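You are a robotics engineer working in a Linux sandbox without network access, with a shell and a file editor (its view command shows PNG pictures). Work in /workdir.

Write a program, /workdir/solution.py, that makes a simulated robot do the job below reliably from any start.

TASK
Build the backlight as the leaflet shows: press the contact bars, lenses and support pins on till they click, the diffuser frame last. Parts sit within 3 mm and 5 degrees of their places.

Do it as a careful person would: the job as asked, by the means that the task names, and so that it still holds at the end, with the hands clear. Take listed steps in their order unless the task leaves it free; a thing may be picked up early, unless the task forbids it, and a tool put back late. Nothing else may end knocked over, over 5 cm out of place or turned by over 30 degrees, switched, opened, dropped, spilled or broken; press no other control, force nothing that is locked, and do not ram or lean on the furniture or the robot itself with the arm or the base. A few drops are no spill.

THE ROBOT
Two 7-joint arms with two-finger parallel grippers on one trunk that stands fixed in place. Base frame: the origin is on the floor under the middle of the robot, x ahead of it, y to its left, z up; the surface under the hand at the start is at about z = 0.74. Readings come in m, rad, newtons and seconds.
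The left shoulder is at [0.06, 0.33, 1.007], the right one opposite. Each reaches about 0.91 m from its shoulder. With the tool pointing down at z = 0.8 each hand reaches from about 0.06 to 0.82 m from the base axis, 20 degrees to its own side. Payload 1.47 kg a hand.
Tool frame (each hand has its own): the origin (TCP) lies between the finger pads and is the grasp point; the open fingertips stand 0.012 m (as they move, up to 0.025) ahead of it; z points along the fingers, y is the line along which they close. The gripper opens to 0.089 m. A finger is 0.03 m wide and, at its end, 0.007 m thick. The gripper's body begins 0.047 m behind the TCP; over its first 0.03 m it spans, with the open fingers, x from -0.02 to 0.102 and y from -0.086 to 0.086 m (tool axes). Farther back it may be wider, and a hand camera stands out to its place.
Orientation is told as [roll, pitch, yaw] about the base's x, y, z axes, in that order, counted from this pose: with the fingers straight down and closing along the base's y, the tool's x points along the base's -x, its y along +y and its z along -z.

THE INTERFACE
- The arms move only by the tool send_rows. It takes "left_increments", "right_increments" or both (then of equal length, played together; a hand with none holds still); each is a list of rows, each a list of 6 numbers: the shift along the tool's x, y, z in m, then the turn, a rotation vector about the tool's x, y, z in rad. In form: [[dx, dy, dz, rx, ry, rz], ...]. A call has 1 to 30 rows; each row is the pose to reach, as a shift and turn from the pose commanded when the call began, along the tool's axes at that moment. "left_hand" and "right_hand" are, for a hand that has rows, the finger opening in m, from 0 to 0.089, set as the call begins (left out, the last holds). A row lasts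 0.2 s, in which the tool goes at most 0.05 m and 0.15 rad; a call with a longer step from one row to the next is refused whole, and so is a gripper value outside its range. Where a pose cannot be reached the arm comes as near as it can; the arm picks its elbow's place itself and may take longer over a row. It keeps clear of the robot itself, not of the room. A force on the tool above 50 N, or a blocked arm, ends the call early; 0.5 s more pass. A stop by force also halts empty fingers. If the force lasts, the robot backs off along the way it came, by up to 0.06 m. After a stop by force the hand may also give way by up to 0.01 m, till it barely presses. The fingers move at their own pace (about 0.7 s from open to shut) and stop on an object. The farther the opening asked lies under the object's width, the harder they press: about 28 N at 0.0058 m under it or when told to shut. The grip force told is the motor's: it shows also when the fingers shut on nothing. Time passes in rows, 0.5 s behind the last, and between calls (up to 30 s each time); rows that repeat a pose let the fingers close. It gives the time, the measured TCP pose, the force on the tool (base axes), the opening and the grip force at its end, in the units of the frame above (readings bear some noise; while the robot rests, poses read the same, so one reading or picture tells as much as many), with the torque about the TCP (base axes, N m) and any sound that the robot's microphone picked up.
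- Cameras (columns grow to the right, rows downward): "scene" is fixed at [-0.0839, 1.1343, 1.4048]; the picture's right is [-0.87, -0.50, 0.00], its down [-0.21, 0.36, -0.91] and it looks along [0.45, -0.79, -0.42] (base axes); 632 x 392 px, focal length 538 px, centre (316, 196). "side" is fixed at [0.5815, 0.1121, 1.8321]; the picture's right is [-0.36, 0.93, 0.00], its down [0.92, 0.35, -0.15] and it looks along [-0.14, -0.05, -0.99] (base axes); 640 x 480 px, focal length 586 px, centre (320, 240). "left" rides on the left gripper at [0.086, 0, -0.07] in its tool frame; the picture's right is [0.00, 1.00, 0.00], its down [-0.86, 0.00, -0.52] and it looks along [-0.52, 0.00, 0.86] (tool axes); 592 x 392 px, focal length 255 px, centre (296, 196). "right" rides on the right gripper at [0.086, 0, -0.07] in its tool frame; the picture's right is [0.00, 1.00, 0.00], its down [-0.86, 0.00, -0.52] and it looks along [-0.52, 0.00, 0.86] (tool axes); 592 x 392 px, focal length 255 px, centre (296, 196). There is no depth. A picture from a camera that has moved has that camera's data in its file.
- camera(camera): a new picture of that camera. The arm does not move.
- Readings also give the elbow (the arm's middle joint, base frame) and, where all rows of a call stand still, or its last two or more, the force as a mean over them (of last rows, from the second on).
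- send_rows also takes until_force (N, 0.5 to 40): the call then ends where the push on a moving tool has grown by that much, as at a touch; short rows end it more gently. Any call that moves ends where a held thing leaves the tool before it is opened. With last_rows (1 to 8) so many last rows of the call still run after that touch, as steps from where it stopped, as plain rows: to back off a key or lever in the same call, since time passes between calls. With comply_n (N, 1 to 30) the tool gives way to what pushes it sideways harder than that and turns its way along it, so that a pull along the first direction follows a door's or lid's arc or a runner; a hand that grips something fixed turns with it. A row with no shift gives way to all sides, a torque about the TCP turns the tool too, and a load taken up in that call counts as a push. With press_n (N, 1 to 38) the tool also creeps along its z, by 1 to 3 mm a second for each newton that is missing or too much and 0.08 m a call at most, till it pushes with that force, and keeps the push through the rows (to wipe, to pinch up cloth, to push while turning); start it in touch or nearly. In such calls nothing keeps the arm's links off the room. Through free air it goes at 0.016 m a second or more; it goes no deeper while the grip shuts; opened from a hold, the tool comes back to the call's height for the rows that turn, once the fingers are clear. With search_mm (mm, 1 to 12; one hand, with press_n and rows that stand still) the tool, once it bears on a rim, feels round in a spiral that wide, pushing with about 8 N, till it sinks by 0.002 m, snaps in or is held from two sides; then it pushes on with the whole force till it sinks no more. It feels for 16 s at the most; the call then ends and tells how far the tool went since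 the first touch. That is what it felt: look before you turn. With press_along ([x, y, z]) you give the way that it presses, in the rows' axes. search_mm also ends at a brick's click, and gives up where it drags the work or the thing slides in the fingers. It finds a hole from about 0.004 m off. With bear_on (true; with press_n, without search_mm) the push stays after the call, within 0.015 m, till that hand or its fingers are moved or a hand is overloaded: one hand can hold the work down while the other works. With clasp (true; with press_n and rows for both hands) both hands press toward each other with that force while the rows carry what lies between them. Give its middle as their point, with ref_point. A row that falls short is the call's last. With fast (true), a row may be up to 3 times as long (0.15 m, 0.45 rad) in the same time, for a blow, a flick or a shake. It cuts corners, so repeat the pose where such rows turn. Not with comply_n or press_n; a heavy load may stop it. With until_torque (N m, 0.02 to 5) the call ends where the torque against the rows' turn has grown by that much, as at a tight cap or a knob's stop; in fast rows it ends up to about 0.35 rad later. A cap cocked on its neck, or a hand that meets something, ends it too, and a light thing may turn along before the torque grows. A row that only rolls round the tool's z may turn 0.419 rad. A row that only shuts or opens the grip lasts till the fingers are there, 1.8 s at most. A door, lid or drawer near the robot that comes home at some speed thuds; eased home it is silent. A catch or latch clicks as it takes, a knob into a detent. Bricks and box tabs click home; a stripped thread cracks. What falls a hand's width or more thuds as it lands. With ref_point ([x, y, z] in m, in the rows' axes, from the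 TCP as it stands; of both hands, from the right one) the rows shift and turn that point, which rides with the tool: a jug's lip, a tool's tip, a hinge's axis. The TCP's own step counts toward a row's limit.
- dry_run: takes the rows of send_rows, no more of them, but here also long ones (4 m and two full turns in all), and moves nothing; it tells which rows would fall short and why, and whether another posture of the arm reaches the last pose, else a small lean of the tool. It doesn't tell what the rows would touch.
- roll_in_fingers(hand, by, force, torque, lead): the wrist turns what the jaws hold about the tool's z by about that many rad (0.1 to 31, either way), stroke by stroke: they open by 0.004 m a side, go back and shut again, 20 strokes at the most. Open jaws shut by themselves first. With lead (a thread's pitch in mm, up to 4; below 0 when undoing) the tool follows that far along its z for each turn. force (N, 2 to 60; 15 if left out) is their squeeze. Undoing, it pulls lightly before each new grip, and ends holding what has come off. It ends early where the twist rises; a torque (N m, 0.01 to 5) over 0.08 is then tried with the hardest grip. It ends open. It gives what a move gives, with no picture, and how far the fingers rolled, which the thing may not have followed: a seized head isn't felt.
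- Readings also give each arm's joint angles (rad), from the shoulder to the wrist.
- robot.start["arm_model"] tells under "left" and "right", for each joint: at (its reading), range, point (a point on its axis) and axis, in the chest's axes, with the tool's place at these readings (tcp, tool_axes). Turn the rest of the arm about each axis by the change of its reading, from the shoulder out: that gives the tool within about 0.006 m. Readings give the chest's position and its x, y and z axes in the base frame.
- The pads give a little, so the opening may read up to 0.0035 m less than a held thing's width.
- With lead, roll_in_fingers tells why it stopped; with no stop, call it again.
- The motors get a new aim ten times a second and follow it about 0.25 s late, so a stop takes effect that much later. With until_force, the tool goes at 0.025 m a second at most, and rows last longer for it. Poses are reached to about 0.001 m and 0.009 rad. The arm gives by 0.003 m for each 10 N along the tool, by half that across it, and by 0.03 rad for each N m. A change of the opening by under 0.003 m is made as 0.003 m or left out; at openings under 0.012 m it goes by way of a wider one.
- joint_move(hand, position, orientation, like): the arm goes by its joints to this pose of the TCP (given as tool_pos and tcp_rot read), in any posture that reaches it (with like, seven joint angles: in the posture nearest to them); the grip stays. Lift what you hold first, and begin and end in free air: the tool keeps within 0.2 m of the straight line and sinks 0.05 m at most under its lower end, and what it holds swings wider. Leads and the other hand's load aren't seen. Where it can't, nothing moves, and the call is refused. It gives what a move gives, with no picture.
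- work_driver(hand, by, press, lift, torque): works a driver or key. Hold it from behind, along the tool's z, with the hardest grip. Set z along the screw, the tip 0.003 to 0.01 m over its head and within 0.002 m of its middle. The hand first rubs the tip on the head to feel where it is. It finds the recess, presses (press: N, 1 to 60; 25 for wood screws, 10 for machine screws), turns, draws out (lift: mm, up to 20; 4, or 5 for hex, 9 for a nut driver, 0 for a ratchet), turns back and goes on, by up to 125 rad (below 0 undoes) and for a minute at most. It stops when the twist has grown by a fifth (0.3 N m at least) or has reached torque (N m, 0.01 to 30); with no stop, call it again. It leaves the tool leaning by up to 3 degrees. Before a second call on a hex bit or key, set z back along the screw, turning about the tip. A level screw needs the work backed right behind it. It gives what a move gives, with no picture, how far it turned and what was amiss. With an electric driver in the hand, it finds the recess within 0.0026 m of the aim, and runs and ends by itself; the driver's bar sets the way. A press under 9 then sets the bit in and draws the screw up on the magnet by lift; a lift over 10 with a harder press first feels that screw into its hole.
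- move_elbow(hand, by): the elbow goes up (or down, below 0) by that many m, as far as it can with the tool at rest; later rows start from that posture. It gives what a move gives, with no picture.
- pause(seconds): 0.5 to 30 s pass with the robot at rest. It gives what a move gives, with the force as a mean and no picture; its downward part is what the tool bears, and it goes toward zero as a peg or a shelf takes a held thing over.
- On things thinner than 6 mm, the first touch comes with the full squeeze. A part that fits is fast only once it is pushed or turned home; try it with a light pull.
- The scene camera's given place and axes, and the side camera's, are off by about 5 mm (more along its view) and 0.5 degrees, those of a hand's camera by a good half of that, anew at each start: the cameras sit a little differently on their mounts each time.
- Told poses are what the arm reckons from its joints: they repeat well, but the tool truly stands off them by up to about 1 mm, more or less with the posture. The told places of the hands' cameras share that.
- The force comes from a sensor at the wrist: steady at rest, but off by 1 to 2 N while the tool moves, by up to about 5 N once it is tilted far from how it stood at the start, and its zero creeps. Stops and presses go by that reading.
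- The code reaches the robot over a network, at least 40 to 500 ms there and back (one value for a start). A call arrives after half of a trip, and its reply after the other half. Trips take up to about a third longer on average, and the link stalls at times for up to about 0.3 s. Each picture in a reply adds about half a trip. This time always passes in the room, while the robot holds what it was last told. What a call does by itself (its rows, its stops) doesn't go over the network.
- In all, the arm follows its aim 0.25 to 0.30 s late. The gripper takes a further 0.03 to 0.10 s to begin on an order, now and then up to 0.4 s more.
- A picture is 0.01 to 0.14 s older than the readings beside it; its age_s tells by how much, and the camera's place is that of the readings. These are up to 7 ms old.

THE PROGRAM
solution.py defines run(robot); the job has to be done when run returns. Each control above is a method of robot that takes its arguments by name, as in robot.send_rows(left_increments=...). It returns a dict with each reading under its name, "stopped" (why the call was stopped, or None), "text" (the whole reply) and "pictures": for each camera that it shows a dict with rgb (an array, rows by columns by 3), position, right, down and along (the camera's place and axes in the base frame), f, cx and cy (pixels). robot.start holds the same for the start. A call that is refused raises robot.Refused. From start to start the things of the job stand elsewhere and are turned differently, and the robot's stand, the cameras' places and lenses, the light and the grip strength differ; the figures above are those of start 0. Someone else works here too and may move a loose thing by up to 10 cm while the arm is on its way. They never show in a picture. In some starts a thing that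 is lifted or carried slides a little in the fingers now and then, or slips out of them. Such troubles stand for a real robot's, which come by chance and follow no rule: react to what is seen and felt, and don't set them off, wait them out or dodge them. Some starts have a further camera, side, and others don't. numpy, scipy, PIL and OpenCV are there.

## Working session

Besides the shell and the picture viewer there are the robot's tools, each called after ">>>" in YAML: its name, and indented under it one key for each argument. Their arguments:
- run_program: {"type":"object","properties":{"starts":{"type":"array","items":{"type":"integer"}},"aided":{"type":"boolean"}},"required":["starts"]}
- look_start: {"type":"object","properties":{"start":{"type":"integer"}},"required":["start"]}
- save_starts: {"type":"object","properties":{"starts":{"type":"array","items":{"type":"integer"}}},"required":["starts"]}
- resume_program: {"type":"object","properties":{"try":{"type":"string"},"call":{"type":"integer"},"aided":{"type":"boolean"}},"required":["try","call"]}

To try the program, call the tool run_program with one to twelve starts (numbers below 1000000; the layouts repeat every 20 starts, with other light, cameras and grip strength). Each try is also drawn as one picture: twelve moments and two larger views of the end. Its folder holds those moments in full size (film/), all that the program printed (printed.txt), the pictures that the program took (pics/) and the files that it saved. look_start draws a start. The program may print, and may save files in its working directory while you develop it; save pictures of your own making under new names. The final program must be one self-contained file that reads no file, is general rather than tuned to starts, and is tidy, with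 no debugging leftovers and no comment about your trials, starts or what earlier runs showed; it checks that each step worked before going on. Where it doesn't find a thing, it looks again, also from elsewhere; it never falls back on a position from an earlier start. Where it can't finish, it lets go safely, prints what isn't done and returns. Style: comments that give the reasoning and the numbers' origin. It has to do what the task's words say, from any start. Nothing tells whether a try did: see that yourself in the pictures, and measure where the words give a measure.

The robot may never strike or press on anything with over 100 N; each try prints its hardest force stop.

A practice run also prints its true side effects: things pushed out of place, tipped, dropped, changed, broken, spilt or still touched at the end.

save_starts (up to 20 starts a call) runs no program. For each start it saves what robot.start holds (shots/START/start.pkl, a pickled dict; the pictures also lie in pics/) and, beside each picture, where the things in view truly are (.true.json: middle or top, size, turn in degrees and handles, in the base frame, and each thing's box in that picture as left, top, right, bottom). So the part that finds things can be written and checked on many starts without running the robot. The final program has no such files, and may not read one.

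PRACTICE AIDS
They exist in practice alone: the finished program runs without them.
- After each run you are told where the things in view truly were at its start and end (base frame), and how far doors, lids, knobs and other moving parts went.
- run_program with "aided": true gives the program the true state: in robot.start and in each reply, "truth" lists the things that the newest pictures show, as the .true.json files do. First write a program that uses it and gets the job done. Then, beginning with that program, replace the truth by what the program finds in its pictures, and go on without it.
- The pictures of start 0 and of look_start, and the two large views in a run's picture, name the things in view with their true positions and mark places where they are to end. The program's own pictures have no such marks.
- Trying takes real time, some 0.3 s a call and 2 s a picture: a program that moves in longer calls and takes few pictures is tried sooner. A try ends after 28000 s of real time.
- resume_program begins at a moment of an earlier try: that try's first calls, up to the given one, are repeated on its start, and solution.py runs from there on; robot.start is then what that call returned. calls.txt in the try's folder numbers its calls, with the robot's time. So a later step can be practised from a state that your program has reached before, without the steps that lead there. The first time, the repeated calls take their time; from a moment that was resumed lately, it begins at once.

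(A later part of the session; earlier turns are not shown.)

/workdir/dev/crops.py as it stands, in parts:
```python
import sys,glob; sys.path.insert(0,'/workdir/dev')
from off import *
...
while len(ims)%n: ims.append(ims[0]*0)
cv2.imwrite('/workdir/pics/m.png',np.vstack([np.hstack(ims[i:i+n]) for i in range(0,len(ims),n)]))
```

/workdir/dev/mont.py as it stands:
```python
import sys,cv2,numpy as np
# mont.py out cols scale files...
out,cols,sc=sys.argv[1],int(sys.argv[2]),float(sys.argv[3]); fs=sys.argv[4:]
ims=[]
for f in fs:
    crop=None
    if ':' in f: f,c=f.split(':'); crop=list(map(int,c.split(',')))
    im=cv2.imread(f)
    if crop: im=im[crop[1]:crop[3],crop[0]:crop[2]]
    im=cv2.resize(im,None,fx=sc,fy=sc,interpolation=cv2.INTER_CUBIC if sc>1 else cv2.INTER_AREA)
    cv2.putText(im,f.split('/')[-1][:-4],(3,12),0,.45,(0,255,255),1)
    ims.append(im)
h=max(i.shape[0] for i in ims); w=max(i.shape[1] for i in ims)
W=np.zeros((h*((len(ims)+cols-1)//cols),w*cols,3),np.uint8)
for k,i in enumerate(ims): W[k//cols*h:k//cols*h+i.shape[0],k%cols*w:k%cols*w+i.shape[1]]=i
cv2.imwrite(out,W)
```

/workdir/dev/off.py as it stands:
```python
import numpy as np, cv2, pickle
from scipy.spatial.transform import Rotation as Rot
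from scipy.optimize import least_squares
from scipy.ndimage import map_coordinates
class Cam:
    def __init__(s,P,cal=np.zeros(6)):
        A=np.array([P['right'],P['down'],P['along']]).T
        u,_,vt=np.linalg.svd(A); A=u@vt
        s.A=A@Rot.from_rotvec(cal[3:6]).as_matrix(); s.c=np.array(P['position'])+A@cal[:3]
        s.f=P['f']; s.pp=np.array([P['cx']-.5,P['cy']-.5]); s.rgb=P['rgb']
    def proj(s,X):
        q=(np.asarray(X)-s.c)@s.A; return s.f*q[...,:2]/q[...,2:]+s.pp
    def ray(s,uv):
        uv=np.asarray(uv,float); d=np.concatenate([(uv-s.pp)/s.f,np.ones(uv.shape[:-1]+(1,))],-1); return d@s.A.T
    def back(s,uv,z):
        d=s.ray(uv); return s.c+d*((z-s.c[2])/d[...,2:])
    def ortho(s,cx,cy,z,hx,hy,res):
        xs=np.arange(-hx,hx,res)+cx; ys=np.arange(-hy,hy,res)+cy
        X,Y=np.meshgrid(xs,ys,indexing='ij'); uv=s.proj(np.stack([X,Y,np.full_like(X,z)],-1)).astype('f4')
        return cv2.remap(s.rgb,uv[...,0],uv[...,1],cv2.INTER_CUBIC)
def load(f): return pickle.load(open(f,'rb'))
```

>>> resume_program:
  try: "runs/008_start29"
  call: 45
  aided: true

```text
start 29: the program ran to its end; ended at 149 s after 79 calls; force stops 0; side effects: none; picture: runs/010_start29/film.png
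truly, at the start (base frame, m): led strip middle [0.406, 0.005, 0.761], turned -90.0 degrees; led strip middle [0.454, 0.005, 0.761], turned -90.0 degrees; led lens middle [0.573, -0.195, 0.754], turned -90.0 degrees; led lens middle [0.573, -0.25, 0.754], turned -90.0 degrees; led lens middle [0.573, -0.305, 0.754], turned -90.0 degrees; led lens middle [0.715, -0.103, 0.744], turned 176.0 degrees; led lens middle [0.66, -0.253, 0.754], turned -11.0 degrees; led lens middle [0.628, -0.305, 0.754], turned -90.0 degrees; support pin middle [0.503, -0.21, 0.759], turned -90.0 degrees; contact bar middle [0.424, 0.399, 0.755], turned -100.0 degrees; support pin middle [0.399, -0.283, 0.757], turned -152.0 degrees; contact bar middle [0.43, 0.255, 0.755], turned -90.0 degrees; diffuser frame middle [0.583, 0.293, 0.761], turned -90.0 degrees; backlight pan middle [0.573, 0.005, 0.764], turned -90.0 degrees; backlight work board middle [0.528, 0.025, 0.766], turned -90.0 degrees
truly, at the end (base frame, m): led strip middle [0.406, 0.005, 0.761], turned -90.0 degrees; led strip middle [0.454, 0.005, 0.761], turned -90.0 degrees; led lens middle [0.573, -0.195, 0.754], turned -90.0 degrees; led lens middle [0.573, -0.25, 0.754], turned -90.0 degrees; led lens middle [0.573, -0.305, 0.754], turned -90.0 degrees; led lens middle [0.469, -0.402, 0.749], turned -150.0 degrees; led lens middle [0.66, -0.253, 0.754], turned -11.0 degrees; led lens middle [0.628, -0.305, 0.754], turned -90.0 degrees; support pin middle [0.503, -0.21, 0.759], turned -90.0 degrees; contact bar middle [0.424, 0.399, 0.755], turned -100.0 degrees; support pin middle [0.445, -0.252, 0.759], turned -174.0 degrees; contact bar middle [0.43, 0.255, 0.755], turned -90.0 degrees; diffuser frame middle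 [0.583, 0.293, 0.761], turned -90.0 degrees; backlight pan middle [0.573, 0.005, 0.764], turned -90.0 degrees; backlight work board middle [0.528, 0.025, 0.766], turned -90.0 degrees
   a [0.49, -0.301, 0.754] 180 86.0 [0.75, 0.759] rel [-10.1, 0.5, 83.0] [0.4893, -0.2909, 0.837]
tip 0.003
   0rel [0.47, -0.384, 0.747] 153 90.0 [0.739, 0.755] rel [-5.5, -0.2, 79.7] [0.47, -0.3785, 0.8267]
   0push [0.468, -0.395, 0.744] 180 93.0 [0.74, 0.749] rel [-13.1, -2.0, 86.5] [0.47, -0.3817, 0.8305]
   0back [0.49, -0.323, 0.754] 180 94.0 [0.75, 0.759] rel [-2.3, 0.6, 82.5] [0.4894, -0.3207, 0.8365]
lean 0.006
   1touch [0.476, -0.366, 0.799] 117 102.0 [0.789, 0.81] rel [-11.6, 0.8, 21.6] [0.4753, -0.3798, 0.8193]
SHORT 111.8 [468.2, -377.8, 860.5] [-0.017, 1.117, -1.534] F [1.0, -2.1, 0.6] M [0.01, 0.03, 0.08] w 0.024 0.1 the right wrist leant on something, up to 8 N | hardest press of base, trunk or arm so far: 34 N | stops so far: 4
   1rel [0.474, -0.379, 0.749] 123 137.0 [0.736, 0.762] rel [1.7, 2.7, 91.3] [0.4711, -0.3811, 0.8403]
   1push [0.475, -0.395, 0.744] 0 -116.0 [0.74, 0.749] rel [-19.4, 0.4, 86.5] [0.4744, -0.3758, 0.8305]
   1back [0.491, -0.322, 0.754] 0 -116.0 [0.75, 0.759] rel [-1.9, 0.1, 83.0] [0.4907, -0.3203, 0.837]
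tip 0.005
   2rel [0.469, -0.38, 0.749] 48 -124.0 [0.737, 0.761] rel [-0.1, -2.1, 77.5] [0.4709, -0.38, 0.8265]
   2push [0.469, -0.402, 0.749] 76 -150.0 [0.737, 0.762] rel [-25.5, -0.9, 81.4] [0.4696, -0.3765, 0.8304]
lean 0.007
```

```bash
cd /workdir; cut -c1-170 runs/010*/printed.txt | head -0
```

```text
(no output)
```

View /workdir/runs/010_start29/film.png

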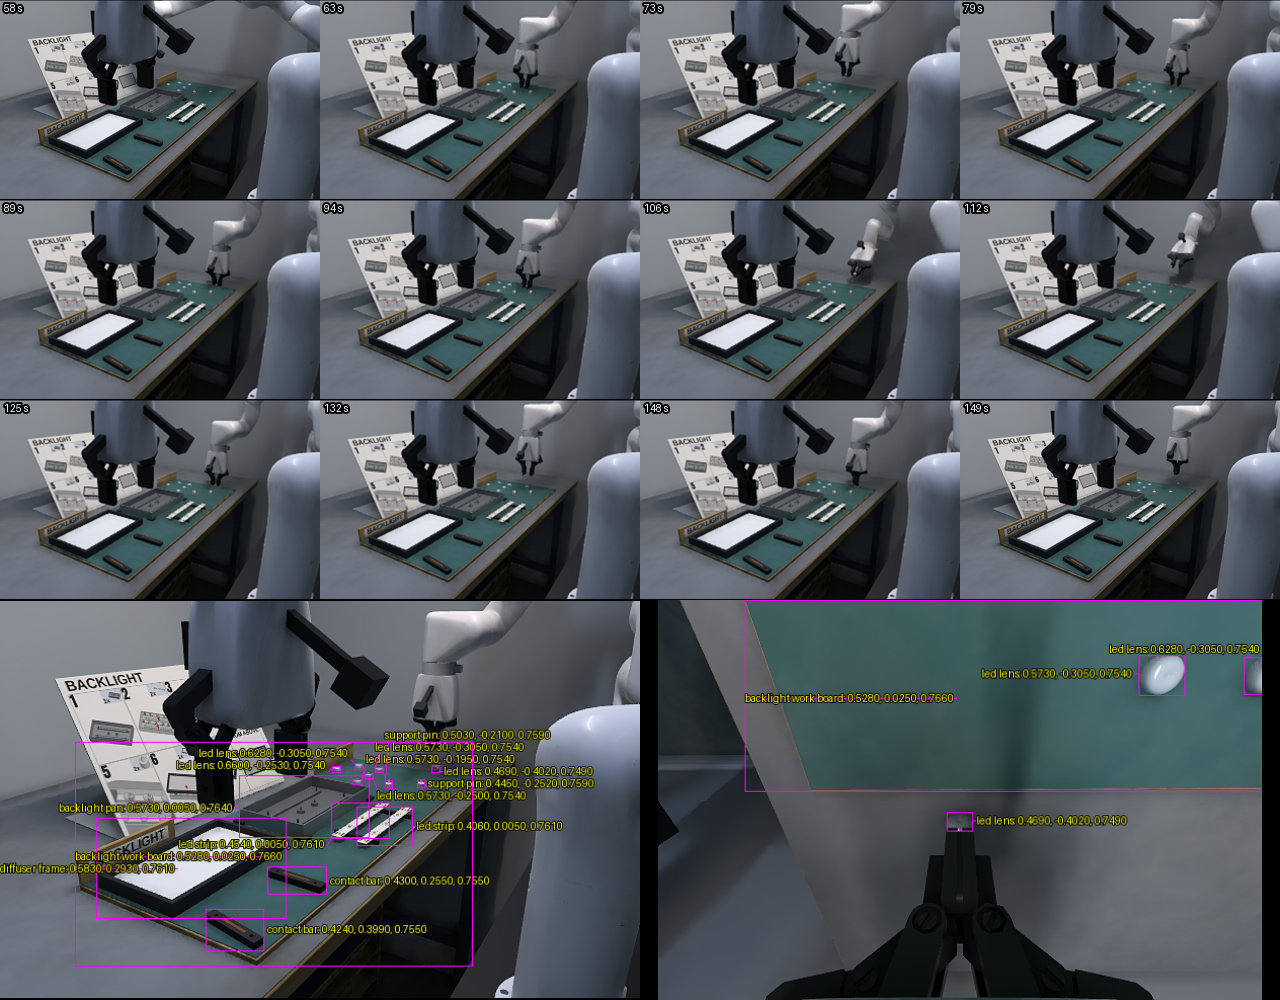

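```bash
cd /workdir
mkdir -p parts; cat > parts/10_geometry.py <<'E'


# ---------------------------------------------------------------- geometry

MM = 0.001
UP = np.array([0.0, 0.0, 1.0])


def turn(vector):
    """Rotation matrix of a rotation vector."""
    return Rotation.from_rotvec(np.asarray(vector, float)).as_matrix()


def pose(place=(0, 0, 0), axes=np.eye(3)):
    """4 x 4 matrix of a frame that stands at `place` with these axes."""
    frame = np.eye(4)
    frame[:3, :3], frame[:3, 3] = axes, place
    return frame


def carry(frame, points):
    """Points given in `frame`, in the frame's parent."""
    return np.asarray(points) @ frame[:3, :3].T + frame[:3, 3]


def inverse(frame):
    return pose(-frame[:3, :3].T @ frame[:3, 3], frame[:3, :3].T)


def shifted(frame, shift):
    return pose(frame[:3, 3] + shift, frame[:3, :3])


def twisted(frame, twist):
    """The frame shifted by twist[:3] and turned about its own origin by twist[3:]."""
    return pose(frame[:3, 3] + twist[:3], turn(twist[3:]) @ frame[:3, :3])


def unit(vectors):
    vectors = np.asarray(vectors, float)
    return vectors / np.maximum(np.linalg.norm(vectors, axis=-1, keepdims=True), 1e-12)


def angle_between(a, b):
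    return float(np.arccos(np.clip(unit(a) @ unit(b), -1, 1)))


def swing(start, end):
    """Rotation vector of the shortest turn that takes one direction to another."""
    axis = np.cross(start, end)
    if np.linalg.norm(axis) < 1e-9:
        axis = np.cross(start, [0.6, 0.8, 0.0])
    return unit(axis) * angle_between(start, end)


def heading(vector):
    return float(np.arctan2(vector[1], vector[0]))


def distance(a, b):
    """Distance between the origins of two frames."""
    return float(np.linalg.norm(a[:3, 3] - b[:3, 3]))


def grid(*ranges):
    """All combinations of the given coordinates, one a row."""
    return np.stack(np.meshgrid(*ranges, indexing="ij"), -1).reshape(-1, len(ranges))


class Boxes:
    """Oriented boxes: what hides things from a camera and what a hand must miss."""

    def __init__(self, groups):
        """groups: pairs of a frame and its boxes, each box [low corner, high corner]."""
        groups = [(frame, boxes) for frame, boxes in groups if len(boxes)]
        self.axes = np.concatenate([np.tile(f[:3, :3], (len(b), 1, 1)) for f, b in groups])
        self.middles = np.concatenate([carry(f, b.mean(1)) for f, b in groups])
        self.halves = np.concatenate([(b[:, 1] - b[:, 0]) / 2 for _, b in groups])

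    def _local(self, points, which=slice(None)):
        return (points[None] - self.middles[which, None]) @ self.axes[which]

    def _gaps(self, points, which=slice(None)):
        beyond = np.abs(self._local(points, which)) - self.halves[which, None]
        return np.linalg.norm(np.maximum(beyond, 0), axis=2) + np.minimum(beyond.max(2), 0)

    def gap(self, points, enough=0.02):
        """Least distance from the points to a box (below 0 inside one), `enough` at most."""
        middle = (points.min(0) + points.max(0)) / 2
        radius = np.linalg.norm(points.max(0) - middle)
        near = self._gaps(middle[None])[:, 0] < radius + enough
        return min(enough, float(self._gaps(points, near).min())) if near.any() else enough

    def hide(self, eye, points):
        """For each point: does a box stand between it and the eye?"""
        # The last 1.5 mm of a ray don't count, or a thing would hide its own edges.
        ends = points + 1.5 * MM * unit(eye - points)
        start = self._local(eye[None])
        run = self._local(ends) - start
        run[np.abs(run) < 1e-9] = 1e-9
        low = (-self.halves[:, None] - start) / run
        high = (self.halves[:, None] - start) / run
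        enter, leave = np.minimum(low, high).max(2), np.maximum(low, high).min(2)
        return ((enter < leave) & (enter < 1) & (leave > 0)).any(0)
E
cat > dev/meas.py <<'E'
import sys; sys.path.insert(0,'/workdir/dev')
from off import *
cal=np.load('/workdir/dev/cal3.npy')
def ortho(f,z,x0,x1,y0,y1,res=.00025,pan=(.473,-.095)):
    C=Cam(load(f),cal)
    xs=np.arange(x0,x1,res*1000); ys=np.arange(y0,y1,res*1000); X,Y=np.meshgrid(xs,ys,indexing='ij')
    uv=C.proj(np.stack([X/1000+pan[0],Y/1000+pan[1],np.full_like(X,.75+z/1000)],-1)).astype('f4')
    im=cv2.remap(C.rgb,uv[...,0],uv[...,1],cv2.INTER_CUBIC)[:,:,::-1]
    im=((im/255)**.6*255).astype('uint8').copy()
    for x in range(int(np.ceil(x0/10)*10),x1,10):
        r=int((x-x0)/res/1000); im[r,::6]=(0,0,255); cv2.putText(im,str(x),(0,r),0,.35,(0,255,255))
    for y in range(int(np.ceil(y0/10)*10),y1,10):
        c=int((y-y0)/res/1000); im[::6,c]=(0,0,255); cv2.putText(im,str(y),(c,10),0,.35,(0,255,255))
    cv2.putText(im,f"{f.split('/')[-1][:-4]} z{z}",(30,30),0,.5,(255,255,0))
    return im
def save(ims,n):
    h=max(i.shape[0] for i in ims); w=max(i.shape[1] for i in ims)
    W=np.zeros((h*((len(ims)+n-1)//n),w*n,3),np.uint8)
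    for k,i in enumerate(ims): W[k//n*h:k//n*h+i.shape[0],k%n*w:k%n*w+i.shape[1]]=i
    cv2.imwrite('/workdir/pics/m.png',W)
E
python3 dev/mont.py pics/m.png 5 0.5 runs/003_start3/cal??.png
```

```text
(no output)
```

View /workdir/pics/m.png

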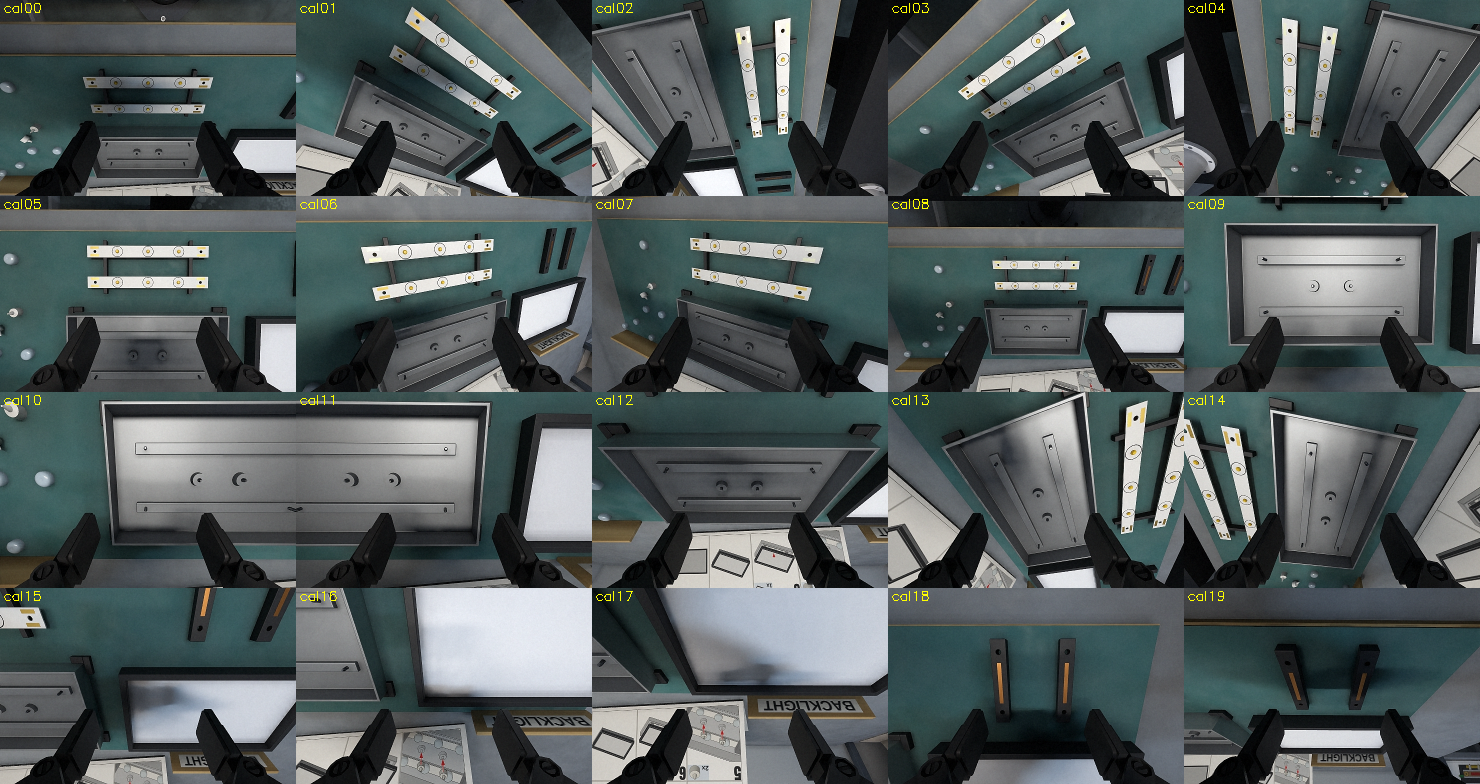

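```bash
cd /workdir/dev; python3 - <<'E'
from meas import *
D='../runs/003_start3/'
save([ortho(D+'cal10.pkl',10,-45,45,-105,-5,.00025),ortho(D+'cal11.pkl',10,-45,45,-105,-5,.00025),ortho(D+'cal14.pkl',10,-45,45,-105,-5,.00025),ortho(D+'cal12.pkl',10,-45,45,-105,-5,.00025),
ortho(D+'cal12.pkl',8,-100,-40,-150,-80,.0002),ortho(D+'cal13.pkl',8,-100,-40,-150,-80,.0002),ortho(D+'cal15.pkl',8,-100,-40,80,150,.0002),ortho(D+'cal16.pkl',8,40,100,80,150,.0002),
ortho(D+'cal05.pkl',9,-200,-90,-100,-40,.0003),ortho(D+'cal02.pkl',9,-200,-90,-100,-40,.0003),ortho(D+'cal09.pkl',28,-80,-50,-130,-90,.0001),ortho(D+'cal10.pkl',28,-80,-50,-130,-90,.0001)],4)
E
```

```text
(no output)
```

View /workdir/pics/m.png

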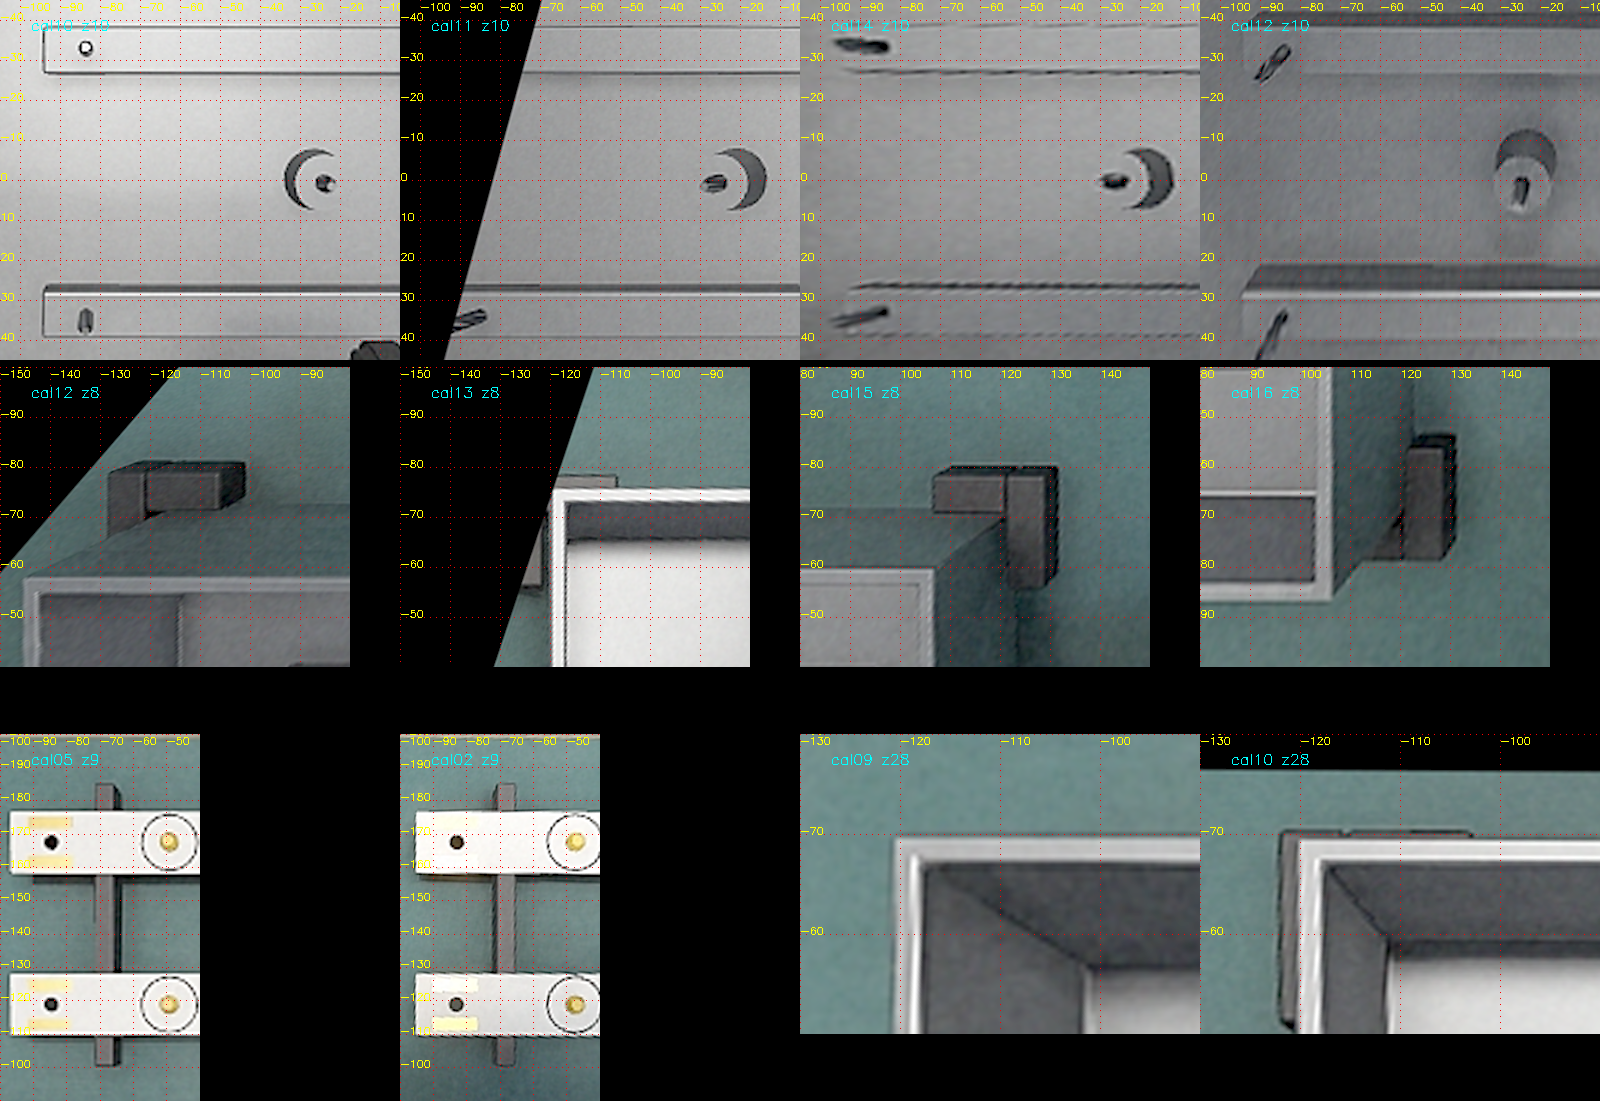

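```bash
cd /workdir/dev; python3 - <<'E'
from meas import *
D='../runs/003_start3/'; E='../runs/002_start3/'
save([ortho(D+'cal15.pkl',22,-80,-30,150,200,.000125),ortho(D+'cal15.pkl',10,-80,-30,150,200,.000125),ortho(D+'cal16.pkl',22,50,100,150,200,.000125),ortho(D+'cal16.pkl',10,50,100,150,200,.000125),
ortho(D+'cal18.pkl',11,-195,-90,230,335,.00026),ortho(D+'cal17.pkl',42,80,160,230,430,.0005),ortho(E+'small1.pkl',42,70,150,-400,-200,.0005),ortho(E+'small2.pkl',42,70,150,-400,-200,.0005),
],4)
E
cd ..; python3 dev/mont.py pics/m2.png 4 0.66 runs/002_start3/{small0,small1,small2,small3}.png runs/006_start32/{s3,k06}.png runs/006_start37/{s2,k02}.png; python3 - <<'E'
import cv2,numpy as np
a=cv2.imread('/workdir/pics/m.png'); b=cv2.imread('/workdir/pics/m2.png'); w=max(a.shape[1],b.shape[1])
f=lambda i:np.pad(i,((0,0),(0,w-i.shape[1]),(0,0)))
cv2.imwrite('/workdir/pics/m.png',np.vstack([f(a),f(b)]))
E
```

```text
(no output)
```

View /workdir/pics/m.png

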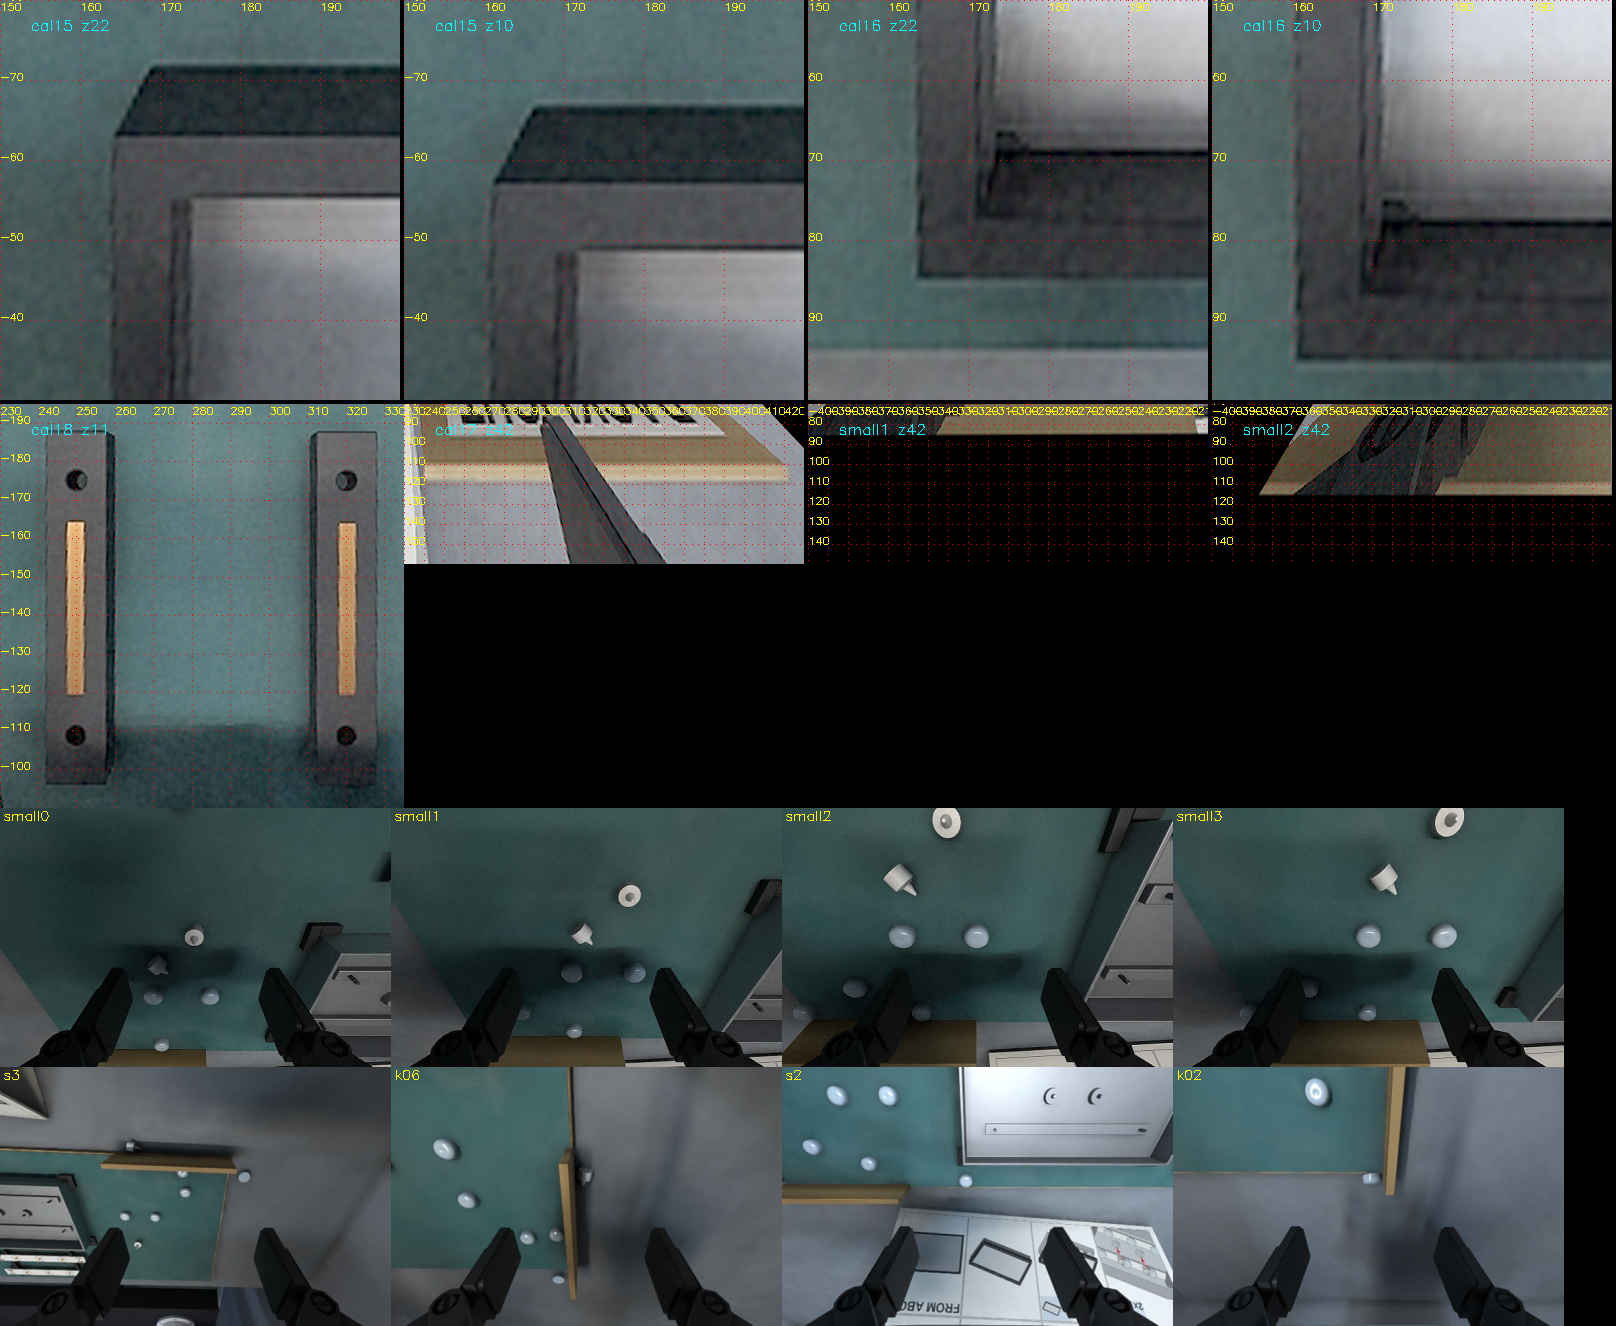

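```bash
cd /workdir; python3 - <<'E'
import cv2,numpy as np
fs=['runs/005_start3/l0a','runs/005_start3/l0b','runs/005_start3/l1b','runs/005_start3/l0c','runs/005_start3/p0a','runs/005_start3/p0b','runs/008_start29/l1','runs/008_start29/p1']
A=[];B=[]
for f in fs:
    im=cv2.imread(f+'.png')[200:310,246:346].astype('f4')
    a=cv2.resize(im,None,fx=2,fy=2,interpolation=cv2.INTER_CUBIC); a=(np.clip(a/np.percentile(a,99.5),0,1)**.6*255).astype('uint8'); cv2.putText(a,f[-7:],(3,12),0,.45,(0,255,255),1)
    g=cv2.GaussianBlur(im,(0,0),.7); c=(g[...,1]-g[...,2])/(g[...,1]+g[...,2]+10)
    c=cv2.resize(c,None,fx=2,fy=2,interpolation=cv2.INTER_CUBIC); c=np.clip(128+c*400,0,255).astype('uint8')
    A.append(a);B.append(cv2.cvtColor(c,cv2.COLOR_GRAY2BGR))
cv2.imwrite('pics/m.png',np.vstack([np.hstack(A),np.hstack(B)]))
E
```

```text
(no output)
```

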